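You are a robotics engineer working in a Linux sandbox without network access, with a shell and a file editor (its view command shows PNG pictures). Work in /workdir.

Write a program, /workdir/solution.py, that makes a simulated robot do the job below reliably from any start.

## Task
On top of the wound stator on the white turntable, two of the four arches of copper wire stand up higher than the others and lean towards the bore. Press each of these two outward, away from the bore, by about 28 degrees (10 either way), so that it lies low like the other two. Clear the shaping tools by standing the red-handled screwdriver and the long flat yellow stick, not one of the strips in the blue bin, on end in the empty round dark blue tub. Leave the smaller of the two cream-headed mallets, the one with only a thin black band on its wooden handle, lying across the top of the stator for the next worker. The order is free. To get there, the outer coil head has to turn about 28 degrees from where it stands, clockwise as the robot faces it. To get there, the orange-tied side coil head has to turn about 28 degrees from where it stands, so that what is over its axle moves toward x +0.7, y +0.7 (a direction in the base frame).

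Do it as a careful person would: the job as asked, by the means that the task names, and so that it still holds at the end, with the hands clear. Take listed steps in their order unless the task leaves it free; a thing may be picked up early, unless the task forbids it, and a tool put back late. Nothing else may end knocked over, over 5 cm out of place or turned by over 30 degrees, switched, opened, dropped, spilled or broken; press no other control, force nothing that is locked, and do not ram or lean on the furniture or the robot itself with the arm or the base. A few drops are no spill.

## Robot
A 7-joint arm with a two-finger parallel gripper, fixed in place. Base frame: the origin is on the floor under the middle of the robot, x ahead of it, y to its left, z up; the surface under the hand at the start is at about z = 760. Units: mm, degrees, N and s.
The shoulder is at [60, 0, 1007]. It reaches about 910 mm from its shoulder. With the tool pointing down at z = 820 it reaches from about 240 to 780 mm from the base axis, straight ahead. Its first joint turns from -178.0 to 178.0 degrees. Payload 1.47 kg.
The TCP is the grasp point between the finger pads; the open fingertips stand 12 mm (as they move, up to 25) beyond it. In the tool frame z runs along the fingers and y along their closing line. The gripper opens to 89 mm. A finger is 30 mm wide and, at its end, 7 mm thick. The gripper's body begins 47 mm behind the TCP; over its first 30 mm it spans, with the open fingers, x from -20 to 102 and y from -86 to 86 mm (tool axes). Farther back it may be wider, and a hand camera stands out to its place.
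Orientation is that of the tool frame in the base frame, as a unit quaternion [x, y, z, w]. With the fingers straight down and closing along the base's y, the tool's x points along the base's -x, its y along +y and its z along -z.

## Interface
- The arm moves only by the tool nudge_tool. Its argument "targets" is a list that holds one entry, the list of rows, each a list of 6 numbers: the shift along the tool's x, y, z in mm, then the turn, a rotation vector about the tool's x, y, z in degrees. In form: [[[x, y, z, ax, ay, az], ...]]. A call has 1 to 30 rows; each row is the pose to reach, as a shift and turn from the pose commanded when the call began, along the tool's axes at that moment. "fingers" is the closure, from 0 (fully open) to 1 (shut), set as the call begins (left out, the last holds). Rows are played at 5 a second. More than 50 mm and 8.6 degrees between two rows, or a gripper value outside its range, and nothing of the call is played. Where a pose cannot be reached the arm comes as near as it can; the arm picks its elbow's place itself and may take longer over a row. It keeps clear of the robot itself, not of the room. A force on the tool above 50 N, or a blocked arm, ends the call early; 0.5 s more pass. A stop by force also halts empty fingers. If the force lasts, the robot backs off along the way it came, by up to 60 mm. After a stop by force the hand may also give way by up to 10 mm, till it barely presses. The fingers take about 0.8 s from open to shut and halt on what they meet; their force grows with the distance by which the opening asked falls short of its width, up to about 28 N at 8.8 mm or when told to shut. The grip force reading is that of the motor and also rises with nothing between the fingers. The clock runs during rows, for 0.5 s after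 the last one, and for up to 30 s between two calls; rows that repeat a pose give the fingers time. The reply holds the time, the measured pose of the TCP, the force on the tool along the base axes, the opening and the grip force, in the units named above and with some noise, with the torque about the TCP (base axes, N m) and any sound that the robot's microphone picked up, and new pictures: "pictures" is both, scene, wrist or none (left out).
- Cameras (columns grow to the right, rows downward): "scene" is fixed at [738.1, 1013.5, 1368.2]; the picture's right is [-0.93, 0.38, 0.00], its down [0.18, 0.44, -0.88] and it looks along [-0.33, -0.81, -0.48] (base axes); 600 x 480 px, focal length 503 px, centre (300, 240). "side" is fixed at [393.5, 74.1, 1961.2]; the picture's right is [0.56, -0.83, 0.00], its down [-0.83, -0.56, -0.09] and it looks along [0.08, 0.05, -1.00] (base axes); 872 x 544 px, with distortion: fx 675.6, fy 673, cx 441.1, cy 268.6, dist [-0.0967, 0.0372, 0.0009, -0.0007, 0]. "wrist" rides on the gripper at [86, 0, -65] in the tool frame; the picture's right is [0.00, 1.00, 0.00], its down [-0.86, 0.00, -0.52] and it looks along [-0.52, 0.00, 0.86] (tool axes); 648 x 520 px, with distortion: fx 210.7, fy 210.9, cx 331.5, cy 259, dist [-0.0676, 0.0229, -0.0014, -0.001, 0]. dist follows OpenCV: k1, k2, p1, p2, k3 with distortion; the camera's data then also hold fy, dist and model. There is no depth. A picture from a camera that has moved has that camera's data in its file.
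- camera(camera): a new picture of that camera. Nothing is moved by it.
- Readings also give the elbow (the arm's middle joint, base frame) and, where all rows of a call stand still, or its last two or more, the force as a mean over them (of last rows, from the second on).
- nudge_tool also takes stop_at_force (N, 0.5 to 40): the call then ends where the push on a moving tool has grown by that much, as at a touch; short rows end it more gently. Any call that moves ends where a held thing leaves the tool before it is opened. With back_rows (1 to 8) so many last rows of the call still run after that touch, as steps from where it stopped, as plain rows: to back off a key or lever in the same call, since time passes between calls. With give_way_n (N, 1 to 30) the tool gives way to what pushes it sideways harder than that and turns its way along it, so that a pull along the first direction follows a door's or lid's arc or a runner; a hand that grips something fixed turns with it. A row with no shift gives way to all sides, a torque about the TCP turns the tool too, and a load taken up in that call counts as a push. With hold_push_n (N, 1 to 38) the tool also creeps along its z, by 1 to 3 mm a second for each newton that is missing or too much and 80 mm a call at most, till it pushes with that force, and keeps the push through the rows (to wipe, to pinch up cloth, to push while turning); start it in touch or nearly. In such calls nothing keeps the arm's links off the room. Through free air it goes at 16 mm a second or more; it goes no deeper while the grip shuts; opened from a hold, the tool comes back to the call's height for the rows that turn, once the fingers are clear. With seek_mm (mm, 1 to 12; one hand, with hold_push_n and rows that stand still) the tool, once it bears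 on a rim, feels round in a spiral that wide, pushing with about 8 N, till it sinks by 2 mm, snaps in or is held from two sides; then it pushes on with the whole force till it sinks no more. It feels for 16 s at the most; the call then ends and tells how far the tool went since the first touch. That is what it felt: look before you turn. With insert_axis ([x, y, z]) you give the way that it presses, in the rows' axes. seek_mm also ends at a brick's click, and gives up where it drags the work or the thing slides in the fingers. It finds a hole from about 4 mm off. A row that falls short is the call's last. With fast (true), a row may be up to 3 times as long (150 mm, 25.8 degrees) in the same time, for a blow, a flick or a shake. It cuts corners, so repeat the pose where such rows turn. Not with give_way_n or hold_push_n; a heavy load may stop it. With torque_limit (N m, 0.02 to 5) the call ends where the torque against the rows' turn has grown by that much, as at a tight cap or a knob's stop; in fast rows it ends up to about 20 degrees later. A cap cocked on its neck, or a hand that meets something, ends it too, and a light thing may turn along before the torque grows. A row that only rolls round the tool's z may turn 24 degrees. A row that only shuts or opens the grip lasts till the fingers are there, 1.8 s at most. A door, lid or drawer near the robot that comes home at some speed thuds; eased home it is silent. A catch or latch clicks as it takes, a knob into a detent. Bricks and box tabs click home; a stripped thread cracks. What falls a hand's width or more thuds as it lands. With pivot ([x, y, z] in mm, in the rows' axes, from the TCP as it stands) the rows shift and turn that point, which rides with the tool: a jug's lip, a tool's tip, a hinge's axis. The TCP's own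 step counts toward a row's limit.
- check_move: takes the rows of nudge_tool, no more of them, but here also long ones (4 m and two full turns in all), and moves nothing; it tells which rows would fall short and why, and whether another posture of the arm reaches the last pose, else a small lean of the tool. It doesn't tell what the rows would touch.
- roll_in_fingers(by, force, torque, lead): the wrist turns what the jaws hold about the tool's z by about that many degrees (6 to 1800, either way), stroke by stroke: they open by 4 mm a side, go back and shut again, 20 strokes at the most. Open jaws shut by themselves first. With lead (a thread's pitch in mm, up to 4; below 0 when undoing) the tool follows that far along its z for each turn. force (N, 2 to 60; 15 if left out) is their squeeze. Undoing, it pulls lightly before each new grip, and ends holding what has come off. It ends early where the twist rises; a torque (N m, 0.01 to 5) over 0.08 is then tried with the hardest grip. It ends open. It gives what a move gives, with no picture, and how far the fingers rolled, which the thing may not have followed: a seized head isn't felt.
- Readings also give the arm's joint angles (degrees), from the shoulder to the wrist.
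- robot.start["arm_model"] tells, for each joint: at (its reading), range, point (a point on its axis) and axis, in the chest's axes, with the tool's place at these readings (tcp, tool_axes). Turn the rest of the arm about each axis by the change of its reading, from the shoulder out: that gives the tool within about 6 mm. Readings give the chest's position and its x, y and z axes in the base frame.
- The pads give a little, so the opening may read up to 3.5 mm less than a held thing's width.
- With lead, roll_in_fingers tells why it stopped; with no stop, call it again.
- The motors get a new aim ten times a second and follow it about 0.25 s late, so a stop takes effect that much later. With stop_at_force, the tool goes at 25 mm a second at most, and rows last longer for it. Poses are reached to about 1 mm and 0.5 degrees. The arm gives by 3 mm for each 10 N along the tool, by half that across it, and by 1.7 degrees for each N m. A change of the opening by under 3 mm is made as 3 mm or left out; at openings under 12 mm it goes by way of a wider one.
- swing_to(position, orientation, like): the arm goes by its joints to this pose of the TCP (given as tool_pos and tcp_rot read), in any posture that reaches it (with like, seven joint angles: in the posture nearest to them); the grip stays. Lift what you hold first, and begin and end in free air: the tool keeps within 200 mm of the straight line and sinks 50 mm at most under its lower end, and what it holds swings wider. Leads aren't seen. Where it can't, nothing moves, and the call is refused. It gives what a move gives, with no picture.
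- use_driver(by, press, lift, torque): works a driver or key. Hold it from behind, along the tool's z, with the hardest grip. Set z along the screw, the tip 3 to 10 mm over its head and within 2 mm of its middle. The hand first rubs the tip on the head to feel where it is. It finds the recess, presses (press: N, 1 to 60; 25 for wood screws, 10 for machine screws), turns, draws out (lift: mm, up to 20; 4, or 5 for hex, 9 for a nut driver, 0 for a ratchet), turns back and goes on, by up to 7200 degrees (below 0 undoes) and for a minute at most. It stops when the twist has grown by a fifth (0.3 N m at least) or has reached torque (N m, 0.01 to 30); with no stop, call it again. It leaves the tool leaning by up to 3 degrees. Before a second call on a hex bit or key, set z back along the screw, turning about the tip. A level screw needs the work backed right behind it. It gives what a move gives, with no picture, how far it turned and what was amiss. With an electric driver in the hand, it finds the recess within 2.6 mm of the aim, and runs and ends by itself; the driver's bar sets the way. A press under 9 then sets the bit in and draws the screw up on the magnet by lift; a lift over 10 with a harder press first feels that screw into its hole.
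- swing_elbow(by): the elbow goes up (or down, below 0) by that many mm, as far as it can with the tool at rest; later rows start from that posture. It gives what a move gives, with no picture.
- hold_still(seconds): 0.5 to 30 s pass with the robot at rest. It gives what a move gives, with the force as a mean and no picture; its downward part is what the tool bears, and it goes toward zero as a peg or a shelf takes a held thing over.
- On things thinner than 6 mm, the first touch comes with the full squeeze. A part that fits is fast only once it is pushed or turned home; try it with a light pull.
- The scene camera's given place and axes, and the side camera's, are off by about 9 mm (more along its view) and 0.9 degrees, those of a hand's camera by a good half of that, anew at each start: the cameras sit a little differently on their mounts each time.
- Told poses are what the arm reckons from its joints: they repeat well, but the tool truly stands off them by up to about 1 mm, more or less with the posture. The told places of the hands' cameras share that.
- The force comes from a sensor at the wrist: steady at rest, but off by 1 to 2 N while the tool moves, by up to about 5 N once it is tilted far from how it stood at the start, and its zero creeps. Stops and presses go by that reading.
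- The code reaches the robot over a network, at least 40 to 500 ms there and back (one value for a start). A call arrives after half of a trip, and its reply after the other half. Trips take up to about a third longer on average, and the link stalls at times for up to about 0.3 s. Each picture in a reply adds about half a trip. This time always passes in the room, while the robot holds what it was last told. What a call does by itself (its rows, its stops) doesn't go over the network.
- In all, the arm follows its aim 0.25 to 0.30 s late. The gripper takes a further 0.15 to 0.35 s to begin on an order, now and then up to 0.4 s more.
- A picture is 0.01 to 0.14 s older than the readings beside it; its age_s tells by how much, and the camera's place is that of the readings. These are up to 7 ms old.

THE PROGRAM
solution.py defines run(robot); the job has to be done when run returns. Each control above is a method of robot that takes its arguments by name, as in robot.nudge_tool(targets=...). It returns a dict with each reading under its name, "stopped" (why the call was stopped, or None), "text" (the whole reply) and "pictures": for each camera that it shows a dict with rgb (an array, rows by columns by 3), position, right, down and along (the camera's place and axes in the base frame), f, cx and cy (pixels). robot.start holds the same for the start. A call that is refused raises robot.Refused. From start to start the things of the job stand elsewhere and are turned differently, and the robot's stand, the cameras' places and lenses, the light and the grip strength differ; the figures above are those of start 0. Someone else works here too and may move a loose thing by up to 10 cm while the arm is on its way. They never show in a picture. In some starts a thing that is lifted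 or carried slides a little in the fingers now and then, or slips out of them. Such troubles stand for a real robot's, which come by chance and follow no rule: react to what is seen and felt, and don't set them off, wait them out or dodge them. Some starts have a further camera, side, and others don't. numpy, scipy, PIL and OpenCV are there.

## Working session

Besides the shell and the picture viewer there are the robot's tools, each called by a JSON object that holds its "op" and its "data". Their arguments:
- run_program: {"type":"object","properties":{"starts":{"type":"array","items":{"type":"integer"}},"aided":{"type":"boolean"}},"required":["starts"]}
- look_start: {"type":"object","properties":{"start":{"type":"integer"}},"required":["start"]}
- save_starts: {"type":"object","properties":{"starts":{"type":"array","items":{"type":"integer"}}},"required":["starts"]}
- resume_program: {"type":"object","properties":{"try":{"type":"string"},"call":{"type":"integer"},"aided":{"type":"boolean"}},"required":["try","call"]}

Start 0 reads:
t: 0.0
tool_pos: [304.5, 308.0, 1220.4]
tcp_rot: [0.001, 1.0, 0.0, 0.001]
ft_force: [0.0, 0.0, 0.0]
wrist_torque: [0.0, 0.0, 0.0]
gripper_width: 88.8
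finger_force: 0.1
joint angles: [50.3, -9.1, 1.1, 84.3, 0.1, 104.8, -128.5]
elbow: [63.1, 5.0, 1305.0]
chest position: [0.0, 0.1, 1006.9]
chest axes: [[1.0, 0.0, 0.0], [0.0, 1.0, 0.0], [0.0, 0.0, 1.0]]
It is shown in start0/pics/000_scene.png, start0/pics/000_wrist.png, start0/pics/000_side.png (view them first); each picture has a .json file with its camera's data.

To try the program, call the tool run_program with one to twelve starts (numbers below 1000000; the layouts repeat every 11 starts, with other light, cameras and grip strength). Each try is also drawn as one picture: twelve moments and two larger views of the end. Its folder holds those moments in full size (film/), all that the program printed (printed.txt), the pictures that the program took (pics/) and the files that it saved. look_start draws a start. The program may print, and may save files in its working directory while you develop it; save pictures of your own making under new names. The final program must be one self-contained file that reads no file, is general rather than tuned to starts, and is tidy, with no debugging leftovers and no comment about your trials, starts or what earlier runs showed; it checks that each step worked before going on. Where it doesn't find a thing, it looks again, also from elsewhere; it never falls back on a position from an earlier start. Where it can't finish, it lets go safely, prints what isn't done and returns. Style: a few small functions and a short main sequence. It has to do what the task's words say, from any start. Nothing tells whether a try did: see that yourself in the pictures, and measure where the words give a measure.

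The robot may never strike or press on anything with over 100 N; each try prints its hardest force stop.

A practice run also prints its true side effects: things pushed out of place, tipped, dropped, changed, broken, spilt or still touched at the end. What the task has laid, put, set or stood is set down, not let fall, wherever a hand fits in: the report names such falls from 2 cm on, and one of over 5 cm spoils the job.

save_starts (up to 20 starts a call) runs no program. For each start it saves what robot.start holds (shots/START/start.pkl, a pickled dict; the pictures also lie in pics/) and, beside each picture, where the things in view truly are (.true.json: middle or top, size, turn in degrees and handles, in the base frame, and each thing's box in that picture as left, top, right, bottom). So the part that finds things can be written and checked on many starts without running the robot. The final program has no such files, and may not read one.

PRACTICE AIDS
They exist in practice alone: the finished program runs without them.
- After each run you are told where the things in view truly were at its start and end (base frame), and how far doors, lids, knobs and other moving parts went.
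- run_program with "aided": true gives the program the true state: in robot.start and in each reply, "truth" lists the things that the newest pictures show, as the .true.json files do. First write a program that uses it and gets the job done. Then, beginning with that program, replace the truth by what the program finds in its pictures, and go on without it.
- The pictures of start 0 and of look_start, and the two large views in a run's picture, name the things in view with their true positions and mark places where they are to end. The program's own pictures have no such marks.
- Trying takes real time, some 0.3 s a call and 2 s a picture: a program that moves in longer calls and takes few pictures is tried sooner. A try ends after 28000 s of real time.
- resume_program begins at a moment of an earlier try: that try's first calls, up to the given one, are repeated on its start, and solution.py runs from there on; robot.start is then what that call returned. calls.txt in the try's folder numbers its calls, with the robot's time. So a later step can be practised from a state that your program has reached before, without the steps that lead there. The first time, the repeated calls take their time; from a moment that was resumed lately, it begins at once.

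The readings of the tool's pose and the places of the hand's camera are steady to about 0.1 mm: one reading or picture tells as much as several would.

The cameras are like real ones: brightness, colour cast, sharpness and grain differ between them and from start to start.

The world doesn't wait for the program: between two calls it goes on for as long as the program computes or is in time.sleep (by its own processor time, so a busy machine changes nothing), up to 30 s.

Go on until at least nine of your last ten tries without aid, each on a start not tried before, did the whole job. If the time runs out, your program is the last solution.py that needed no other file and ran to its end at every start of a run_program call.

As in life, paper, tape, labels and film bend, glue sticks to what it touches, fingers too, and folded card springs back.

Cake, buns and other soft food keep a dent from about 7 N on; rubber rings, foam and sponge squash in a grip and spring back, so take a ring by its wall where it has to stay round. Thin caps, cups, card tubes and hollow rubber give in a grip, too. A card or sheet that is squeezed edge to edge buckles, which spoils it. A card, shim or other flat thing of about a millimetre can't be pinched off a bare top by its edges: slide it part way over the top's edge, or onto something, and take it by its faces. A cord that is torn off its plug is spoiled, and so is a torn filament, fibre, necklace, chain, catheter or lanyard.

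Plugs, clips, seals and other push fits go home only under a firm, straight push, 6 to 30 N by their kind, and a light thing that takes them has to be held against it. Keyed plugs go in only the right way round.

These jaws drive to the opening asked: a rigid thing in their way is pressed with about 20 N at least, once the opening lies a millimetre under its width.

```bash
cd /workdir; ls -laR . | head -50; cat start0/pics/*.json; nproc; free -g; python3 -c "import cv2, scipy, numpy; print(cv2.__version__, scipy.__version__, numpy.__version__)"; pip list 2>/dev/null
```

```text
.:
total 16
drwxr-xr-x  4 agent agent 4096 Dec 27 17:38 .
drwxr-xr-x 22 root  root  4096 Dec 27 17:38 ..
drwxr-xr-x  2 agent agent 4096 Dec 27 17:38 pics
drwxr-xr-x  3 agent agent 4096 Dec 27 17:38 start0

./pics:
total 8
drwxr-xr-x 2 agent agent 4096 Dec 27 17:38 .
drwxr-xr-x 4 agent agent 4096 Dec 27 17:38 ..

./start0:
total 12
drwxr-xr-x 3 agent agent 4096 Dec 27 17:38 .
drwxr-xr-x 4 agent agent 4096 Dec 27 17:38 ..
drwxr-xr-x 2 agent agent 4096 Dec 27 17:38 pics

./start0/pics:
total 1636
drwxr-xr-x 2 agent agent   4096 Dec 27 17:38 .
drwxr-xr-x 3 agent agent   4096 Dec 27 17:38 ..
-rw-r--r-- 1 agent agent    196 Jan  1  1970 000_scene.json
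-rw-r--r-- 1 agent agent 415381 Jan  1  1970 000_scene.png
-rw-r--r-- 1 agent agent    271 Jan  1  1970 000_side.json
-rw-r--r-- 1 agent agent 743322 Jan  1  1970 000_side.png
-rw-r--r-- 1 agent agent    273 Jan  1  1970 000_wrist.json
-rw-r--r-- 1 agent agent 488301 Jan  1  1970 000_wrist.png
{"position": [738.1, 1013.5, 1368.2], "right": [-0.925, 0.3799, 0.0], "down": [0.1807, 0.4401, -0.8796], "along": [-0.3341, -0.8137, -0.4757], "f": 503.0, "cx": 300.0, "cy": 240.0, "age_s": 0.108}{"position": [393.5, 74.1, 1961.2], "right": [0.5577, -0.83, 0.0], "down": [-0.8264, -0.5553, -0.0932], "along": [0.0774, 0.052, -0.9956], "f": 675.6, "cx": 441.1, "cy": 268.6, "fy": 673.0, "dist": [-0.0967, 0.0372, 0.0009, -0.0007, 0], "model": "radial", "age_s": 0.062}{"position": [218.5, 308.3, 1285.0], "right": [0.0035, 1.0, -0.0007], "down": [0.8554, -0.0025, 0.5179], "along": [0.5179, -0.0024, -0.8554], "f": 210.7, "cx": 331.5, "cy": 259.0, "fy": 210.9, "dist": [-0.0676, 0.0229, -0.0014, -0.001, 0], "model": "radial", "age_s": 0.03}2
               total        used        free      shared  buff/cache   available
Mem:               3           0           3           0           0           3
Swap:              0           0           0
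4.12.0 1.16.1 2.3.5
```

View /workdir/start0/pics/000_scene.png

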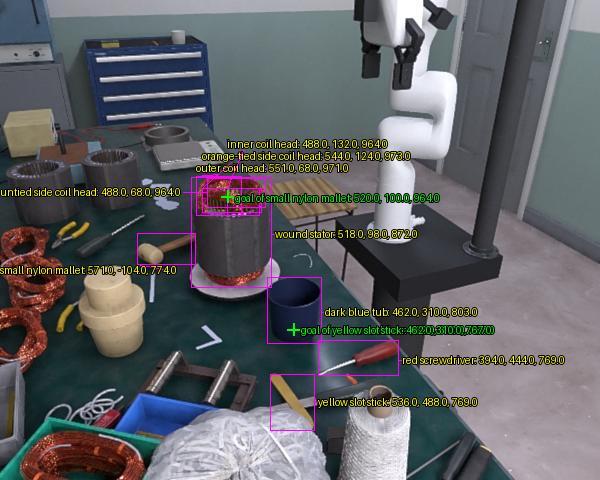

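View /workdir/start0/pics/000_wrist.png

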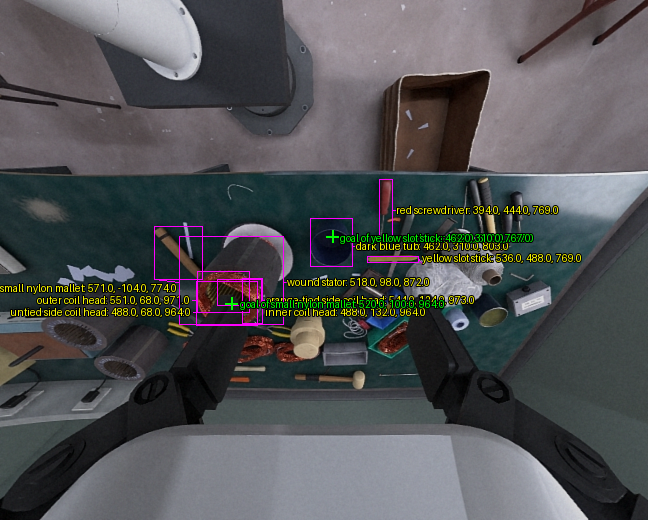

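View /workdir/start0/pics/000_side.png

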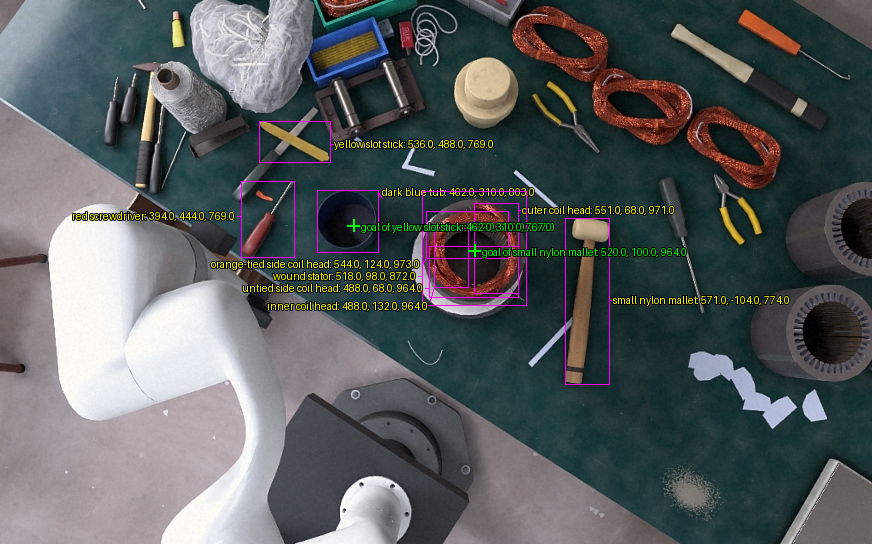

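{"op": "save_starts", "data": {"starts": [0,1,2,3,4,5,6,7,8,9,10,11,12,13,14,15,16,17,18,19]}}

```text
shots/0: start.pkl, pics/000_scene.true.json, pics/000_wrist.true.json, pics/000_side.true.json
shots/1: start.pkl, pics/000_scene.true.json, pics/000_wrist.true.json, pics/000_side.true.json
shots/2: start.pkl, pics/000_scene.true.json, pics/000_wrist.true.json, pics/000_side.true.json
shots/3: start.pkl, pics/000_scene.true.json, pics/000_wrist.true.json, pics/000_side.true.json
shots/4: start.pkl, pics/000_scene.true.json, pics/000_wrist.true.json, pics/000_side.true.json
shots/5: start.pkl, pics/000_scene.true.json, pics/000_wrist.true.json, pics/000_side.true.json
shots/6: start.pkl, pics/000_scene.true.json, pics/000_wrist.true.json, pics/000_side.true.json
shots/7: start.pkl, pics/000_scene.true.json, pics/000_wrist.true.json, pics/000_side.true.json
shots/8: start.pkl, pics/000_scene.true.json, pics/000_wrist.true.json, pics/000_side.true.json
shots/9: start.pkl, pics/000_scene.true.json, pics/000_wrist.true.json, pics/000_side.true.json
shots/10: start.pkl, pics/000_scene.true.json, pics/000_wrist.true.json, pics/000_side.true.json
shots/11: start.pkl, pics/000_scene.true.json, pics/000_wrist.true.json, pics/000_side.true.json
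shots/12: start.pkl, pics/000_scene.true.json, pics/000_wrist.true.json, pics/000_side.true.json
shots/13: start.pkl, pics/000_scene.true.json, pics/000_wrist.true.json, pics/000_side.true.json
shots/14: start.pkl, pics/000_scene.true.json, pics/000_wrist.true.json, pics/000_side.true.json
shots/15: start.pkl, pics/000_scene.true.json, pics/000_wrist.true.json, pics/000_side.true.json
shots/16: start.pkl, pics/000_scene.true.json, pics/000_wrist.true.json, pics/000_side.true.json
shots/17: start.pkl, pics/000_scene.true.json, pics/000_wrist.true.json, pics/000_side.true.json
shots/18: start.pkl, pics/000_scene.true.json, pics/000_wrist.true.json, pics/000_side.true.json
shots/19: start.pkl, pics/000_scene.true.json, pics/000_wrist.true.json, pics/000_side.true.json
```

```bash
cd /workdir; ls -R shots/0 shots/1; cat shots/0/pics/000_side.true.json; echo; python3 -c "
import pickle
s=pickle.load(open('shots/0/start.pkl','rb'))
for k,v in s.items():
    if k=='pictures':
        for c,p in v.items(): print(c,{a:(b if a!='rgb' else b.shape) for a,b in p.items()})
    else: print(k,':',v)
"
```

```text
shots/0:
pics
start.pkl

shots/0/pics:
000_scene.json
000_scene.png
000_scene.true.json
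000_side.json
000_side.png
000_side.true.json
000_wrist.json
000_wrist.png
000_wrist.true.json

shots/1:
pics
start.pkl

shots/1/pics:
000_scene.json
000_scene.png
000_scene.true.json
000_side.json
000_side.png
000_side.true.json
000_wrist.json
000_wrist.png
000_wrist.true.json
{"time_s": 0.0, "things": [{"name": "outer coil head", "centre": [551.0, 68.0, 971.0], "moves": "turns", "axis": [0.71, 0.71, 0.0], "pivot": [542.0, 79.0, 946.0], "now": -28.0, "shut_open": [-30.0, 14.0], "box": [474, 203, 518, 293]}, {"name": "orange-tied side coil head", "centre": [544.0, 124.0, 973.0], "moves": "turns", "axis": [-0.71, 0.71, 0.0], "pivot": [535.0, 115.0, 946.0], "now": -28.0, "shut_open": [-30.0, 14.0], "box": [426, 211, 508, 258]}, {"name": "red screwdriver", "centre": [394.0, 444.0, 769.0], "size": [155.0, 24.0, 23.0], "yaw": 2.0, "tilt": 2, "foot_top_z": [755.0, 784.0], "box": [241, 181, 294, 257]}, {"name": "dark blue tub", "centre": [462.0, 310.0, 803.0], "size": [100.0, 98.0, 85.0], "yaw": 91.0, "tilt": 0, "foot_top_z": [760.0, 845.0], "box": [317, 190, 378, 252]}, {"name": "yellow slot stick", "centre": [536.0, 488.0, 769.0], "size": [145.0, 19.0, 3.0], "yaw": -85.0, "tilt": 6, "foot_top_z": [760.0, 778.0], "box": [259, 121, 330, 162]}, {"name": "small nylon mallet", "centre": [571.0, -104.0, 774.0], "size": [291.0, 60.0, 38.0], "yaw": -154.0, "tilt": 3, "foot_top_z": [748.0, 800.0], "box": [565, 218, 609, 384]}, {"name": "wound stator", "centre": [518.0, 98.0, 872.0], "size": [177.0, 157.0, 182.0], "yaw": -135.0, "tilt": 0, "foot_top_z": [782.0, 963.0], "box": [422, 191, 526, 305]}, {"name": "inner coil head", "centre": [488.0, 132.0, 964.0], "moves": "turns", "axis": [-0.71, -0.71, 0.0], "pivot": [492.0, 128.0, 946.0], "now": -0.0, "shut_open": [-30.0, 36.0], "box": [434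, 228, 468, 287]}, {"name": "untied side coil head", "centre": [488.0, 68.0, 964.0], "moves": "turns", "axis": [0.71, -0.71, 0.0], "pivot": [505.0, 85.0, 946.0], "now": -0.0, "shut_open": [-30.0, 14.0], "box": [429, 246, 518, 297]}]}
stopped : None
text : t: 0.0
tool_pos: [304.5, 308.0, 1220.4]
tcp_rot: [0.001, 1.0, 0.0, 0.001]
ft_force: [0.0, 0.0, 0.0]
wrist_torque: [0.0, 0.0, 0.0]
gripper_width: 88.8
finger_force: 0.1
joint angles: [50.3, -9.1, 1.1, 84.3, 0.1, 104.8, -128.5]
elbow: [63.1, 5.0, 1305.0]
chest position: [0.0, 0.1, 1006.9]
chest axes: [[1.0, 0.0, 0.0], [0.0, 1.0, 0.0], [0.0, 0.0, 1.0]]
t : 0.0
tool_pos : [304.5, 308.0, 1220.4]
tcp_rot : [0.001, 1.0, 0.0, 0.001]
ft_force : [0.0, 0.0, 0.0]
wrist_torque : [0.0, 0.0, 0.0]
gripper_width : 88.8
finger_force : 0.1
joint angles : [50.3, -9.1, 1.1, 84.3, 0.1, 104.8, -128.5]
elbow : [63.1, 5.0, 1305.0]
chest position : [0.0, 0.1, 1006.9]
chest axes : [[1.0, 0.0, 0.0], [0.0, 1.0, 0.0], [0.0, 0.0, 1.0]]
scene {'position': array([ 738.1, 1013.5, 1368.2]), 'right': array([-0.925 ,  0.3799,  0.    ]), 'down': array([ 0.1807,  0.4401, -0.8796]), 'along': array([-0.3341, -0.8137, -0.4757]), 'f': 503.0, 'cx': 300.0, 'cy': 240.0, 'age_s': 0.108, 'rgb': (480, 600, 3)}
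wrist {'position': array([ 218.5,  308.3, 1285. ]), 'right': array([ 3.5e-03,  1.0e+00, -7.0e-04]), 'down': array([ 0.8554, -0.0025,  0.5179]), 'along': array([ 0.5179, -0.0024, -0.8554]), 'f': 210.7, 'cx': 331.5, 'cy': 259.0, 'fy': 210.9, 'dist': array([-0.0676,  0.0229, -0.0014, -0.001 ,  0.    ]), 'model': 'radial', 'age_s': 0.03, 'rgb': (520, 648, 3)}
side {'position': array([ 393.5,   74.1, 1961.2]), 'right': array([ 0.5577, -0.83  ,  0.    ]), 'down': array([-0.8264, -0.5553, -0.0932]), 'along': array([ 0.0774,  0.052 , -0.9956]), 'f': 675.6, 'cx': 441.1, 'cy': 268.6, 'fy': 673.0, 'dist': array([-0.0967,  0.0372,  0.0009, -0.0007,  0.    ]), 'model': 'radial', 'age_s': 0.062, 'rgb': (544, 872, 3)}
arm_model : {'at': [50.28, -9.07, 1.11, 84.25, 0.13, 104.77, -128.5], 'range': [[-175.0, 175.0], [-116.0, 118.0], [-175.0, 175.0], [-3.0, 181.0], [-175.0, 175.0], [-95.0, 178.0], [-175.0, 175.0]], 'point': [[60.0, 0.0, 0.0], [60.0, 0.0, 0.0], [30.5, -35.5, 289.3], [62.8, 5.0, 297.6], [256.8, 248.5, 460.1], [256.8, 248.5, 460.1], [304.3, 307.9, 363.2]], 'axis': [[0.0, 0.0, 1.0], [-0.7691, 0.6391, 0.0], [-0.1008, -0.1213, 0.9875], [-0.7812, 0.6242, -0.0031], [0.6029, 0.7557, 0.2557], [-0.7816, 0.6238, -0.0009], [0.0012, 0.0001, -1.0]], 'slides': [False, False, False, False, False, False, False], 'tcp': [304.5, 307.9, 213.4], 'tool_axes': [[-1.0, 0.0017, -0.0012], [0.0017, 1.0, 0.0001], [0.0012, 0.0001, -1.0]]}
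```

```bash
cd /workdir; python3 -c "
import pickle,json
for i in range(20):
    s=pickle.load(open(f'shots/{i}/start.pkl','rb'))
    print('== start',i,s['tool_pos'],s['tcp_rot'],s['joint angles'],s['chest position'],list(s['pictures']))
    for c,p in s['pictures'].items(): print('    ',c,p['position'],p['along'],p['f'],p['rgb'].shape)
    T={}
    for c in ['scene','wrist','side']:
        try:
            for t in json.load(open(f'shots/{i}/pics/000_{c}.true.json'))['things']: T[t['name']]=t
        except Exception as e: print(e)
    for n in sorted(T):
        t=T[n]
        print('  ',n,{k:v for k,v in t.items() if k not in('name','box','moves','shut_open')})
" > all.txt; head -170 all.txt
```

```text
== start 0 [304.5, 308.0, 1220.4] [0.001, 1.0, 0.0, 0.001] [50.3, -9.1, 1.1, 84.3, 0.1, 104.8, -128.5] [0.0, 0.1, 1006.9] ['scene', 'wrist', 'side']
     scene [ 738.1 1013.5 1368.2] [-0.3341 -0.8137 -0.4757] 503.0 (480, 600, 3)
     wrist [ 218.5  308.3 1285. ] [ 0.5179 -0.0024 -0.8554] 210.7 (520, 648, 3)
     side [ 393.5   74.1 1961.2] [ 0.0774  0.052  -0.9956] 675.6 (544, 872, 3)
   dark blue tub {'centre': [462.0, 310.0, 803.0], 'size': [100.0, 98.0, 85.0], 'yaw': 91.0, 'tilt': 0, 'foot_top_z': [760.0, 845.0]}
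   inner coil head {'centre': [488.0, 132.0, 964.0], 'axis': [-0.71, -0.71, 0.0], 'pivot': [492.0, 128.0, 946.0], 'now': -0.0}
   orange-tied side coil head {'centre': [544.0, 124.0, 973.0], 'axis': [-0.71, 0.71, 0.0], 'pivot': [535.0, 115.0, 946.0], 'now': -28.0}
   outer coil head {'centre': [551.0, 68.0, 971.0], 'axis': [0.71, 0.71, 0.0], 'pivot': [542.0, 79.0, 946.0], 'now': -28.0}
   red screwdriver {'centre': [394.0, 444.0, 769.0], 'size': [155.0, 24.0, 23.0], 'yaw': 2.0, 'tilt': 2, 'foot_top_z': [755.0, 784.0]}
   small nylon mallet {'centre': [571.0, -104.0, 774.0], 'size': [291.0, 60.0, 38.0], 'yaw': -154.0, 'tilt': 3, 'foot_top_z': [748.0, 800.0]}
   untied side coil head {'centre': [488.0, 68.0, 964.0], 'axis': [0.71, -0.71, 0.0], 'pivot': [505.0, 85.0, 946.0], 'now': -0.0}
   wound stator {'centre': [518.0, 98.0, 872.0], 'size': [177.0, 157.0, 182.0], 'yaw': -135.0, 'tilt': 0, 'foot_top_z': [782.0, 963.0]}
   yellow slot stick {'centre': [536.0, 488.0, 769.0], 'size': [145.0, 19.0, 3.0], 'yaw': -85.0, 'tilt': 6, 'foot_top_z': [760.0, 778.0]}
== start 1 [390.4, 24.9, 1148.6] [0.002, 1.0, 0.0, 0.001] [-76.3, -49.2, 43.2, 108.9, 33.1, 108.0, 146.8] [0.1, 0.1, 1006.9] ['scene', 'wrist', 'side']
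     scene [1323.2  131.4 1271.7] [-0.9427  0.0637 -0.3274] 576.4 (480, 600, 3)
     wrist [ 304.    25.4 1213.3] [ 0.5183 -0.0027 -0.8552] 210.7 (520, 648, 3)
     side [ 292.7  369.3 1906. ] [ 0.0889 -0.1735 -0.9808] 594.6 (544, 872, 3)
   dark blue tub {'centre': [453.0, 377.0, 803.0], 'size': [100.0, 98.0, 85.0], 'yaw': -88.0, 'tilt': 0, 'foot_top_z': [760.0, 845.0]}
   inner coil head {'centre': [438.0, 182.0, 964.0], 'axis': [-0.71, -0.71, 0.0], 'pivot': [442.0, 178.0, 946.0], 'now': -0.0}
   insulation paper strip {'centre': [432.0, -49.0, 760.0], 'corners': [[490.0, -56.0, 760.0], [376.0, -33.0, 760.0], [375.0, -42.0, 760.0], [488.0, -65.0, 760.0]], 'top_z': 760.0, 'own_corners': [[376.0, -33.0, 760.0], [375.0, -42.0, 760.0], [488.0, -65.0, 760.0], [490.0, -56.0, 760.0]], 'lies_open': 1.0}
   orange-tied side coil head {'centre': [494.0, 174.0, 973.0], 'axis': [-0.71, 0.71, 0.0], 'pivot': [485.0, 165.0, 946.0], 'now': -28.0}
   outer coil head {'centre': [501.0, 118.0, 971.0], 'axis': [0.71, 0.71, 0.0], 'pivot': [492.0, 129.0, 946.0], 'now': -28.0}
   red screwdriver {'centre': [311.0, 441.0, 769.0], 'size': [155.0, 24.0, 23.0], 'yaw': -123.0, 'tilt': 2, 'foot_top_z': [755.0, 784.0]}
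   small nylon mallet {'centre': [521.0, -54.0, 774.0], 'size': [291.0, 60.0, 38.0], 'yaw': -154.0, 'tilt': 3, 'foot_top_z': [748.0, 800.0]}
   thread offcut {'centre': [290.0, 127.0, 761.0], 'corners': [[314.0, 106.0, 761.0], [295.0, 166.0, 761.0], [289.0, 156.0, 761.0], [291.0, 104.0, 761.0]], 'top_z': 761.0}
   turntable {'centre': [470.0, 150.0, 776.0], 'handles': [[370.0, 150.0, 776.0]], 'axis': [0.0, 0.0, 1.0], 'pivot': [470.0, 150.0, 760.0], 'now': 0.0}
   turntable base {'centre': [470.0, 150.0, 765.0], 'size': [176.0, 176.0, 10.0], 'yaw': -90.0, 'tilt': 0, 'foot_top_z': [760.0, 770.0]}
   untied side coil head {'centre': [438.0, 118.0, 964.0], 'axis': [0.71, -0.71, 0.0], 'pivot': [455.0, 135.0, 946.0], 'now': -0.0}
   wound stator {'centre': [468.0, 148.0, 872.0], 'size': [177.0, 157.0, 182.0], 'yaw': -135.0, 'tilt': 0, 'foot_top_z': [782.0, 963.0]}
   yellow slot stick {'centre': [486.0, 538.0, 769.0], 'size': [145.0, 19.0, 3.0], 'yaw': -85.0, 'tilt': 6, 'foot_top_z': [760.0, 778.0]}
== start 2 [376.2, -28.6, 1136.7] [0.0, 1.0, -0.001, 0.0] [-80.8, -50.0, 40.9, 113.5, 31.4, 105.9, 137.8] [0.1, 0.1, 1007.0] ['scene', 'wrist', 'side']
     scene [-377.9  605.7 1250.1] [ 0.8764 -0.364  -0.3154] 590.3 (480, 600, 3)
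     wrist [ 290.6  -28.4 1201.2] [ 0.5183 -0.0017 -0.8552] 210.7 (520, 648, 3)
     side [ 224.4  305.2 1907.5] [ 0.1998 -0.092  -0.9755] 675.6 (544, 872, 3)
   dark blue tub {'centre': [430.0, 360.0, 803.0], 'size': [100.0, 98.0, 85.0], 'yaw': -90.0, 'tilt': 0, 'foot_top_z': [760.0, 845.0]}
   inner coil head {'centre': [438.0, 182.0, 964.0], 'axis': [-0.71, -0.71, 0.0], 'pivot': [442.0, 178.0, 946.0], 'now': -0.0}
   insulation paper strip {'centre': [432.0, -49.0, 760.0], 'corners': [[490.0, -56.0, 760.0], [376.0, -33.0, 760.0], [375.0, -42.0, 760.0], [488.0, -65.0, 760.0]], 'top_z': 760.0, 'own_corners': [[376.0, -33.0, 760.0], [375.0, -42.0, 760.0], [488.0, -65.0, 760.0], [490.0, -56.0, 760.0]], 'lies_open': 1.0}
   orange-tied side coil head {'centre': [494.0, 174.0, 973.0], 'axis': [-0.71, 0.71, 0.0], 'pivot': [485.0, 165.0, 946.0], 'now': -28.0}
   outer coil head {'centre': [501.0, 118.0, 971.0], 'axis': [0.71, 0.71, 0.0], 'pivot': [492.0, 128.0, 946.0], 'now': -28.0}
   red screwdriver {'centre': [304.0, 431.0, 769.0], 'size': [155.0, 24.0, 23.0], 'yaw': 66.0, 'tilt': 2, 'foot_top_z': [755.0, 784.0]}
   small nylon mallet {'centre': [521.0, -54.0, 774.0], 'size': [291.0, 60.0, 38.0], 'yaw': -154.0, 'tilt': 3, 'foot_top_z': [748.0, 800.0]}
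   thread offcut {'centre': [290.0, 127.0, 761.0], 'corners': [[314.0, 106.0, 761.0], [295.0, 166.0, 761.0], [289.0, 156.0, 761.0], [291.0, 104.0, 761.0]], 'top_z': 761.0}
   turntable {'centre': [470.0, 150.0, 776.0], 'handles': [[370.0, 150.0, 776.0]], 'axis': [0.0, 0.0, 1.0], 'pivot': [470.0, 150.0, 760.0], 'now': 0.0}
   turntable base {'centre': [470.0, 150.0, 765.0], 'size': [176.0, 176.0, 10.0], 'yaw': -90.0, 'tilt': 0, 'foot_top_z': [760.0, 770.0]}
   untied side coil head {'centre': [438.0, 118.0, 964.0], 'axis': [0.71, -0.71, 0.0], 'pivot': [455.0, 135.0, 946.0], 'now': -0.0}
   wound stator {'centre': [468.0, 148.0, 872.0], 'size': [177.0, 157.0, 182.0], 'yaw': -135.0, 'tilt': 0, 'foot_top_z': [782.0, 963.0]}
   yellow slot stick {'centre': [486.0, 537.0, 769.0], 'size': [145.0, 19.0, 3.0], 'yaw': -85.0, 'tilt': 6, 'foot_top_z': [760.0, 778.0]}
== start 3 [377.9, 27.8, 1132.6] [0.0, 1.0, -0.001, 0.002] [73.2, -45.6, -39.3, 114.8, -27.8, 101.9, -142.8] [0.2, -0.1, 1007.1] ['scene', 'wrist', 'side']
     scene [ 847.4 -934.2 1335.1] [-0.3508  0.8181 -0.4556] 528.6 (480, 600, 3)
     wrist [ 291.8   28.3 1196.7] [ 0.5201 -0.003  -0.8541] 210.7 (520, 648, 3)
     side [ 764.4  -97.  1925. ] [-0.2511 -0.0612 -0.966 ] 532.5 (544, 872, 3)
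   dark blue tub {'centre': [629.0, -49.0, 803.0], 'size': [100.0, 98.0, 85.0], 'yaw': -135.0, 'tilt': 0, 'foot_top_z': [760.0, 845.0]}
   inner coil head {'centre': [509.0, -181.0, 964.0], 'axis': [-1.0, 0.0, 0.0], 'pivot': [509.0, -187.0, 946.0], 'now': -0.0}
   orange-tied side coil head {'centre': [543.0, -226.0, 973.0], 'axis': [0.0, 1.0, 0.0], 'pivot': [530.0, -226.0, 946.0], 'now': -28.0}
   outer coil head {'centre': [509.0, -271.0, 971.0], 'axis': [1.0, 0.0, 0.0], 'pivot': [509.0, -257.0, 946.0], 'now': -28.0}
   red screwdriver {'centre': [576.0, 37.0, 769.0], 'size': [155.0, 24.0, 23.0], 'yaw': -119.0, 'tilt': 2, 'foot_top_z': [755.0, 784.0]}
   small nylon mallet {'centre': [401.0, -407.0, 774.0], 'size': [291.0, 60.0, 38.0], 'yaw': 161.0, 'tilt': 3, 'foot_top_z': [748.0, 800.0]}
   thread offcut {'centre': [365.0, -115.0, 761.0], 'corners': [[368.0, -147.0, 761.0], [397.0, -92.0, 761.0], [385.0, -94.0, 761.0], [350.0, -132.0, 761.0]], 'top_z': 761.0}
   untied side coil head {'centre': [464.0, -226.0, 964.0], 'axis': [0.0, -1.0, 0.0], 'pivot': [488.0, -226.0, 946.0], 'now': -0.0}
   wound stator {'centre': [506.0, -226.0, 872.0], 'size': [177.0, 157.0, 182.0], 'yaw': -180.0, 'tilt': 0, 'foot_top_z': [782.0, 963.0]}
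   yellow slot stick {'centre': [794.0, 37.0, 769.0], 'size': [145.0, 19.0, 3.0], 'yaw': -130.0, 'tilt': 6, 'foot_top_z': [760.0, 778.0]}
== start 4 [368.3, -34.2, 1196.3] [0.0, 1.0, 0.0, 0.0] [-81.8, -43.8, 38.3, 101.5, 27.7, 112.8, 139.4] [-0.1, -0.1, 1007.0] ['scene', 'wrist', 'side']
     scene [-361.  -649.1 1223.8] [ 0.8981  0.314  -0.308 ] 548.7 (480, 600, 3)
     wrist [ 282.6  -34.5 1261. ] [ 0.5167  0.0011 -0.8561] 210.7 (520, 648, 3)
     side [ 384.7 -183.9 1931.1] [ 0.0863 -0.0731 -0.9936] 675.6 (544, 872, 3)
   dark blue tub {'centre': [555.0, -214.0, 803.0], 'size': [100.0, 98.0, 85.0], 'yaw': 148.0, 'tilt': 0, 'foot_top_z': [760.0, 845.0]}
   inner coil head {'centre': [438.0, -323.0, 964.0], 'axis': [-1.0, 0.0, 0.0], 'pivot': [438.0, -329.0, 946.0], 'now': -0.0}
   orange-tied side coil head {'centre': [473.0, -367.0, 973.0], 'axis': [0.0, 1.0, 0.0], 'pivot': [459.0, -368.0, 946.0], 'now': -28.0}
   outer coil head {'centre': [438.0, -412.0, 971.0], 'axis': [1.0, 0.0, 0.0], 'pivot': [438.0, -398.0, 946.0], 'now': -28.0}
   red screwdriver {'centre': [482.0, -84.0, 769.0], 'size': [155.0, 24.0, 23.0], 'yaw': -134.0, 'tilt': 2, 'foot_top_z': [755.0, 784.0]}
   small nylon mallet {'centre': [330.0, -548.0, 774.0], 'size': [291.0, 60.0, 38.0], 'yaw': 161.0, 'tilt': 3, 'foot_top_z': [748.0, 800.0]}
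   untied side coil head {'centre': [393.0, -368.0, 964.0], 'axis': [0.0, -1.0, 0.0], 'pivot': [418.0, -368.0, 946.0], 'now': -0.0}
   wound stator {'centre': [435.0, -368.0, 872.0], 'size': [177.0, 157.0, 182.0], 'yaw': -180.0, 'tilt': 0, 'foot_top_z': [782.0, 963.0]}
   yellow slot stick {'centre': [724.0, -105.0, 769.0], 'size': [145.0, 19.0, 3.0], 'yaw': -130.0, 'tilt': 6, 'foot_top_z': [760.0, 778.0]}
== start 5 [293.1, 251.5, 1177.8] [0.0, 1.0, 0.0, 0.0] [45.4, -22.0, 1.2, 103.7, 0.5, 98.3, -133.3] [-0.0, 0.0, 1007.0] ['scene', 'wrist', 'side']
     scene [-383.2  507.1 1360.1] [ 0.8556 -0.2639 -0.4454] 659.4 (480, 600, 3)
     wrist [ 206.9  251.8 1242.3] [ 5.178e-01 -6.000e-04 -8.555e-01] 210.7 (520, 648, 3)
     side [ 491.5  294.3 1932.5] [-0.0023 -0.0975 -0.9952] 527.1 (544, 872, 3)
   dark blue tub {'centre': [423.0, 348.0, 803.0], 'size': [100.0, 98.0, 85.0], 'yaw': -18.0, 'tilt': 0, 'foot_top_z': [760.0, 845.0]}
   inner coil head {'centre': [438.0, 182.0, 964.0], 'axis': [-0.71, -0.71, 0.0], 'pivot': [442.0, 178.0, 946.0], 'now': -0.0}
   orange-tied side coil head {'centre': [494.0, 174.0, 973.0], 'axis': [-0.71, 0.71, 0.0], 'pivot': [485.0, 165.0, 946.0], 'now': -28.0}
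   outer coil head {'centre': [501.0, 118.0, 971.0], 'axis': [0.71, 0.71, 0.0], 'pivot': [492.0, 128.0, 946.0], 'now': -28.0}
   red screwdriver {'centre': [326.0, 371.0, 769.0], 'size': [155.0, 24.0, 23.0], 'yaw': -96.0, 'tilt': 2, 'foot_top_z': [755.0, 784.0]}
   small nylon mallet {'centre': [521.0, -54.0, 774.0], 'size': [291.0, 60.0, 38.0], 'yaw': -154.0, 'tilt': 3, 'foot_top_z': [748.0, 800.0]}
   thread offcut {'centre': [290.0, 127.0, 761.0], 'corners': [[314.0, 106.0, 761.0], [295.0, 166.0, 761.0], [289.0, 156.0, 761.0], [291.0, 104.0, 761.0]], 'top_z': 761.0}
   untied side coil head {'centre': [438.0, 118.0, 964.0], 'axis': [0.71, -0.71, 0.0], 'pivot': [455.0, 135.0, 946.0], 'now': -0.0}
   wound stator {'centre': [468.0, 148.0, 872.0], 'size': [177.0, 157.0, 182.0], 'yaw': -135.0, 'tilt': 0, 'foot_top_z': [782.0, 963.0]}
   yellow slot stick {'centre': [486.0, 537.0, 769.0], 'size': [145.0, 19.0, 3.0], 'yaw': -85.0, 'tilt': 6, 'foot_top_z': [760.0, 778.0]}
== start 6 [245.1, -314.1, 1184.8] [-0.001, 1.0, 0.0, 0.0] [-55.5, -17.5, -3.1, 98.6, -0.9, 98.9, 121.4] [0.1, -0.1, 1007.0] ['scene', 'wrist', 'side']
     scene [1412.8 -978.5 1388.3] [-0.8214  0.4739 -0.3174] 659.4 (480, 600, 3)
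     wrist [ 158.8 -314.2 1249.2] [ 5.188e-01 -1.000e-04 -8.549e-01] 210.7 (520, 648, 3)
     side [ 227.7 -600.4 2282.2] [ 0.0588  0.1595 -0.9854] 675.6 (544, 872, 3)
   dark blue tub {'centre': [487.0, -219.0, 803.0], 'size': [100.0, 98.0, 85.0], 'yaw': 59.0, 'tilt': 0, 'foot_top_z': [760.0, 845.0]}
   inner coil head {'centre': [368.0, -394.0, 964.0], 'axis': [-1.0, 0.0, 0.0], 'pivot': [368.0, -399.0, 946.0], 'now': -0.0}
   orange-tied side coil head {'centre': [402.0, -438.0, 973.0], 'axis': [0.0, 1.0, 0.0], 'pivot': [389.0, -438.0, 946.0], 'now': -28.0}
   outer coil head {'centre': [368.0, -483.0, 971.0], 'axis': [1.0, 0.0, 0.0], 'pivot': [368.0, -469.0, 946.0], 'now': -28.0}
   red screwdriver {'centre': [468.0, -112.0, 769.0], 'size': [155.0, 24.0, 23.0], 'yaw': 48.0, 'tilt': 2, 'foot_top_z': [755.0, 784.0]}
   small nylon mallet {'centre': [259.0, -619.0, 774.0], 'size': [291.0, 60.0, 38.0], 'yaw': 161.0, 'tilt': 3, 'foot_top_z': [748.0, 800.0]}
   thread offcut {'centre': [224.0, -327.0, 761.0], 'corners': [[226.0, -359.0, 761.0], [255.0, -304.0, 761.0], [244.0, -306.0, 761.0], [208.0, -344.0, 761.0]], 'top_z': 761.0}
   turntable {'centre': [368.0, -438.0, 776.0], 'handles': [[297.0, -368.0, 776.0]], 'axis': [0.0, 0.0, 1.0], 'pivot': [368.0, -438.0, 760.0], 'now': 0.0}
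   untied side coil head {'centre': [322.0, -438.0, 964.0], 'axis': [0.0, -1.0, 0.0], 'pivot': [347.0, -438.0, 946.0], 'now': -0.0}
   wound stator {'centre': [365.0, -438.0, 872.0], 'size': [177.0, 157.0, 182.0], 'yaw': -180.0, 'tilt': 0, 'foot_top_z': [782.0, 963.0]}
   yellow slot stick {'centre': [653.0, -175.0, 769.0], 'size': [145.0, 19.0, 3.0], 'yaw': -130.0, 'tilt': 6, 'foot_top_z': [760.0, 778.0]}
== start 7 [258.0, 309.8, 1150.9] [0.001, 1.0, 0.0, 0.001] [57.2, -19.1, 0.3, 105.9, 0.0, 93.2, -122.5] [-0.1, -0.0, 1007.1] ['scene', 'wrist', 'side']
     scene [1562.5  -55.7 1333.3] [-0.9386  0.1708 -0.2997] 659.4 (480, 600, 3)
     wrist [ 171.1  309.9 1215.3] [ 0.5184 -0.0012 -0.8552] 210.7 (520, 648, 3)
     side [ 473.2  102.3 1957.1] [-0.1042  0.0629 -0.9926] 540.7 (544, 872, 3)
   dark blue tub {'centre': [362.0, 326.0, 803.0], 'size': [100.0, 98.0, 85.0], 'yaw': -11.0, 'tilt': 0, 'foot_top_z': [760.0, 845.0]}
   flat file {'centre': [399.0, 501.0, 767.0], 'size': [220.0, 24.0, 17.0], 'yaw': -7.0, 'tilt': 5, 'foot_top_z': [754.0, 779.0]}
   inner coil head {'centre': [388.0, 132.0, 964.0], 'axis': [-0.71, -0.71, 0.0], 'pivot': [392.0, 128.0, 946.0], 'now': -0.0}
   orange tie scrap {'centre': [322.0, 477.0, 760.0], 'corners': [[327.0, 462.0, 760.0], [326.0, 493.0, 760.0], [317.0, 493.0, 760.0], [323.0, 460.0, 760.0]], 'top_z': 760.0, 'own_corners': [[317.0, 493.0, 760.0], [317.0, 478.0, 760.0], [327.0, 462.0, 760.0], [326.0, 493.0, 760.0]], 'lies_open': 1.0}
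   orange-tied side coil head {'centre': [444.0, 124.0, 973.0], 'axis': [-0.71, 0.71, 0.0], 'pivot': [435.0, 115.0, 946.0], 'now': -28.0}
   outer coil head {'centre': [451.0, 68.0, 971.0], 'axis': [0.71, 0.71, 0.0], 'pivot': [442.0, 78.0, 946.0], 'now': -28.0}
   red screwdriver {'centre': [245.0, 263.0, 769.0], 'size': [155.0, 24.0, 23.0], 'yaw': -69.0, 'tilt': 2, 'foot_top_z': [755.0, 784.0]}
   small nylon mallet {'centre': [471.0, -104.0, 774.0], 'size': [291.0, 60.0, 38.0], 'yaw': -154.0, 'tilt': 3, 'foot_top_z': [748.0, 800.0]}
   untied side coil head {'centre': [388.0, 68.0, 964.0], 'axis': [0.71, -0.71, 0.0], 'pivot': [405.0, 85.0, 946.0], 'now': -0.0}
   wound stator {'centre': [418.0, 98.0, 872.0], 'size': [177.0, 157.0, 182.0], 'yaw': -135.0, 'tilt': 0, 'foot_top_z': [782.0, 963.0]}
   yellow slot stick {'centre': [436.0, 487.0, 769.0], 'size': [145.0, 19.0, 3.0], 'yaw': -85.0, 'tilt': 6, 'foot_top_z': [760.0, 778.0]}
== start 8 [293.9, 127.4, 1177.8] [0.0, 1.0, -0.001, -0.001] [58.6, -38.0, -16.5, 112.8, -10.4, 104.0, -137.0] [-0.1, 0.1, 1007.1] ['scene', 'wrist', 'side']
     scene [1002.9 -812.4 1287. ] [-0.6152  0.7018 -0.3592] 559.7 (480, 600, 3)
     wrist [ 207.4  127.9 1242.3] [ 0.5156 -0.0018 -0.8568] 210.7 (520, 648, 3)
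     side [ 630.9 -300.5 1923.8] [-0.2411  0.2022 -0.9492] 643.5 (544, 872, 3)
   dark blue tub {'centre': [535.0, -35.0, 803.0], 'size': [100.0, 98.0, 85.0], 'yaw': -106.0, 'tilt': 0, 'foot_top_z': [760.0, 845.0]}
   inner coil head {'centre': [438.0, -181.0, 964.0], 'axis': [-1.0, 0.0, 0.0], 'pivot': [438.0, -187.0, 946.0], 'now': -0.0}
   orange-tied side coil head {'centre': [473.0, -226.0, 973.0], 'axis': [0.0, 1.0, 0.0], 'pivot': [459.0, -226.0, 946.0], 'now': -28.0}
   outer coil head {'centre': [438.0, -271.0, 971.0], 'axis': [1.0, 0.0, 0.0], 'pivot': [438.0, -257.0, 946.0], 'now': -28.0}
   red screwdriver {'centre': [570.0, 103.0, 769.0], 'size': [155.0, 24.0, 23.0], 'yaw': -46.0, 'tilt': 2, 'foot_top_z': [755.0, 784.0]}
   small nylon mallet {'centre': [330.0, -407.0, 774.0], 'size': [291.0, 60.0, 38.0], 'yaw': 161.0, 'tilt': 3, 'foot_top_z': [748.0, 800.0]}
   untied side coil head {'centre': [393.0, -226.0, 964.0], 'axis': [0.0, -1.0, 0.0], 'pivot': [418.0, -226.0, 946.0], 'now': -0.0}
   wound stator {'centre': [435.0, -226.0, 872.0], 'size': [177.0, 157.0, 182.0], 'yaw': -180.0, 'tilt': 0, 'foot_top_z': [782.0, 963.0]}
   yellow slot stick {'centre': [724.0, 37.0, 769.0], 'size': [145.0, 19.0, 3.0], 'yaw': -130.0, 'tilt': 6, 'foot_top_z': [760.0, 778.0]}
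== start 9 [232.4, -314.8, 1226.2] [0.0, 1.0, 0.001, 0.0] [-60.4, -14.8, -0.7, 88.6, -0.2, 106.2, 118.9] [0.0, 0.1, 1007.2] ['scene', 'wrist', 'side']
     scene [-281.4 -598.3 1368.1] [ 0.8068  0.3643 -0.4652] 554.6 (480, 600, 3)
     wrist [ 145.8 -314.8 1290.9] [ 0.5156  0.003  -0.8569] 210.7 (520, 648, 3)
     side [ 653.3  129.7 1906.8] [-0.2119 -0.2678 -0.9399] 501.4 (544, 872, 3)
   dark blue tub {'centre': [629.0, -120.0, 803.0], 'size': [100.0, 98.0, 85.0], 'yaw': -135.0, 'tilt': 0, 'foot_top_z': [760.0, 845.0]}
   inner coil head {'centre': [509.0, -252.0, 964.0], 'axis': [-1.0, 0.0, 0.0], 'pivot': [509.0, -258.0, 946.0], 'now': -0.0}
   orange-tied side coil head {'centre': [543.0, -297.0, 973.0], 'axis': [0.0, 1.0, 0.0], 'pivot': [530.0, -297.0, 946.0], 'now': -28.0}
   outer coil head {'centre': [509.0, -341.0, 971.0], 'axis': [1.0, 0.0, 0.0], 'pivot': [509.0, -327.0, 946.0], 'now': -28.0}
   red screwdriver {'centre': [548.0, -17.0, 769.0], 'size': [155.0, 24.0, 23.0], 'yaw': -148.0, 'tilt': 2, 'foot_top_z': [755.0, 784.0]}
   small nylon mallet {'centre': [401.0, -478.0, 774.0], 'size': [291.0, 60.0, 38.0], 'yaw': 161.0, 'tilt': 3, 'foot_top_z': [748.0, 800.0]}
   untied side coil head {'centre': [464.0, -297.0, 964.0], 'axis': [0.0, -1.0, 0.0], 'pivot': [488.0, -297.0, 946.0], 'now': -0.0}
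   wound stator {'centre': [506.0, -297.0, 872.0], 'size': [177.0, 157.0, 182.0], 'yaw': -180.0, 'tilt': 0, 'foot_top_z': [782.0, 963.0]}
   yellow slot stick {'centre': [794.0, -34.0, 769.0], 'size': [145.0, 19.0, 3.0], 'yaw': -130.0, 'tilt': 6, 'foot_top_z': [760.0, 778.0]}
== start 10 [351.6, 125.4, 1146.4] [0.0, 1.0, 0.0, 0.001] [75.0, -37.1, -32.1, 113.2, -19.0, 98.9, -134.6] [0.0, -0.1, 1007.0] ['scene', 'wrist', 'side']
     scene [-637.9  761.6 1384.3] [ 0.867  -0.3847 -0.3168] 659.4 (480, 600, 3)
     wrist [ 264.9  125.3 1211.2] [ 5.177e-01  7.000e-04 -8.555e-01] 210.7 (520, 648, 3)
     side [ 633.3  138.1 1922.7] [-0.1305  0.0514 -0.9901] 567.4 (544, 872, 3)
   dark blue tub {'centre': [455.0, 331.0, 803.0], 'size': [100.0, 98.0, 85.0], 'yaw': -90.0, 'tilt': 0, 'foot_top_z': [760.0, 845.0]}
   inner coil head {'centre': [488.0, 182.0, 964.0], 'axis': [-0.71, -0.71, 0.0], 'pivot': [492.0, 178.0, 946.0], 'now': -0.0}
   insulation paper strip {'centre': [482.0, -49.0, 760.0], 'corners': [[540.0, -56.0, 760.0], [426.0, -34.0, 760.0], [425.0, -42.0, 760.0], [538.0, -65.0, 760.0]], 'top_z': 760.0, 'own_corners': [[426.0, -34.0, 760.0], [425.0, -42.0, 760.0], [538.0, -65.0, 760.0], [540.0, -56.0, 760.0]], 'lies_open': 1.0}
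   orange-tied side coil head {'centre': [544.0, 174.0, 973.0], 'axis': [-0.71, 0.71, 0.0], 'pivot': [535.0, 165.0, 946.0], 'now': -28.0}
   outer coil head {'centre': [551.0, 118.0, 971.0], 'axis': [0.71, 0.71, 0.0], 'pivot': [542.0, 128.0, 946.0], 'now': -28.0}
   red screwdriver {'centre': [338.0, 334.0, 769.0], 'size': [155.0, 24.0, 23.0], 'yaw': -113.0, 'tilt': 2, 'foot_top_z': [755.0, 784.0]}
   small nylon mallet {'centre': [571.0, -54.0, 774.0], 'size': [291.0, 60.0, 38.0], 'yaw': -154.0, 'tilt': 3, 'foot_top_z': [748.0, 800.0]}
   thread offcut {'centre': [340.0, 127.0, 761.0], 'corners': [[364.0, 106.0, 761.0], [345.0, 166.0, 761.0], [339.0, 156.0, 761.0], [341.0, 104.0, 761.0]], 'top_z': 761.0}
   turntable {'centre': [520.0, 150.0, 776.0], 'handles': [[420.0, 150.0, 776.0]], 'axis': [0.0, 0.0, 1.0], 'pivot': [520.0, 150.0, 760.0], 'now': 0.0}
   turntable base {'centre': [520.0, 150.0, 765.0], 'size': [176.0, 176.0, 10.0], 'yaw': -90.0, 'tilt': 0, 'foot_top_z': [760.0, 770.0]}
   untied side coil head {'centre': [488.0, 118.0, 964.0], 'axis': [0.71, -0.71, 0.0], 'pivot': [505.0, 135.0, 946.0], 'now': -0.0}
   wound stator {'centre': [518.0, 148.0, 872.0], 'size': [177.0, 157.0, 182.0], 'yaw': -135.0, 'tilt': 0, 'foot_top_z': [782.0, 963.0]}
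   yellow slot stick {'centre': [536.0, 537.0, 769.0], 'size': [145.0, 19.0, 3.0], 'yaw': -85.0, 'tilt': 6, 'foot_top_z': [760.0, 778.0]}
== start 11 [403.6, 226.0, 1219.9] [0.0, 1.0, 0.0, 0.0] [34.7, -5.4, -1.2, 80.5, -0.1, 105.0, -146.5] [0.0, -0.0, 1006.9] ['scene', 'wrist', 'side']
     scene [-418.2  608.9 1192.7] [ 0.8947 -0.3834 -0.2293] 659.4 (480, 600, 3)
     wrist [ 317.1  225.8 1284.3] [ 0.5179 -0.0014 -0.8554] 210.7 (520, 648, 3)
     side [ 640.   309.7 1933.7] [-0.1893 -0.16   -0.9688] 619.0 (544, 872, 3)
   dark blue tub {'centre': [462.0, 310.0, 803.0], 'size': [100.0, 98.0, 85.0], 'yaw': 91.0, 'tilt': 0, 'foot_top_z': [760.0, 845.0]}
   inner coil head {'centre': [488.0, 132.0, 964.0], 'axis': [-0.71, -0.71, 0.0], 'pivot': [492.0, 128.0, 946.0], 'now': -0.0}
   orange-tied side coil head {'centre': [544.0, 124.0, 973.0], 'axis': [-0.71, 0.71, 0.0], 'pivot': [535.0, 115.0, 946.0], 'now': -28.0}
   outer coil head {'centre': [551.0, 68.0, 971.0], 'axis': [0.71, 0.71, 0.0], 'pivot': [542.0, 78.0, 946.0], 'now': -28.0}
   red screwdriver {'centre': [394.0, 444.0, 769.0], 'size': [155.0, 24.0, 23.0], 'yaw': 2.0, 'tilt': 2, 'foot_top_z': [755.0, 784.0]}
```

```bash
cd /workdir; cat > mont.py <<'E'
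import sys, cv2, numpy as np
def mont(files, out, cols, scale=1.0, labels=None):
    ims=[cv2.imread(f) if isinstance(f,str) else f for f in files]
    h=max(i.shape[0] for i in ims); w=max(i.shape[1] for i in ims)
    rows=(len(ims)+cols-1)//cols
    M=np.zeros((rows*h,cols*w,3),np.uint8)
    for k,i in enumerate(ims):
        i=i.copy()
        if labels: cv2.putText(i,str(labels[k]),(5,20),0,0.6,(0,255,255),2)
        M[k//cols*h:k//cols*h+i.shape[0],k%cols*w:k%cols*w+i.shape[1]]=i
    if scale!=1: M=cv2.resize(M,None,fx=scale,fy=scale,interpolation=cv2.INTER_AREA if scale<1 else cv2.INTER_CUBIC)
    cv2.imwrite(out,M)
E
mkdir -p v; python3 -c "
from mont import *
mont([f'shots/{i}/pics/000_side.png' for i in (0,1,2,3)],'v/a.png',2,labels=[0,1,2,3])
mont([f'shots/{i}/pics/000_side.png' for i in (4,5,6,7)],'v/b.png',2,labels=[4,5,6,7])
mont([f'shots/{i}/pics/000_scene.png' for i in range(1,10)],'v/c.png',3,labels=list(range(1,10)))
"
```

```text
(no output)
```

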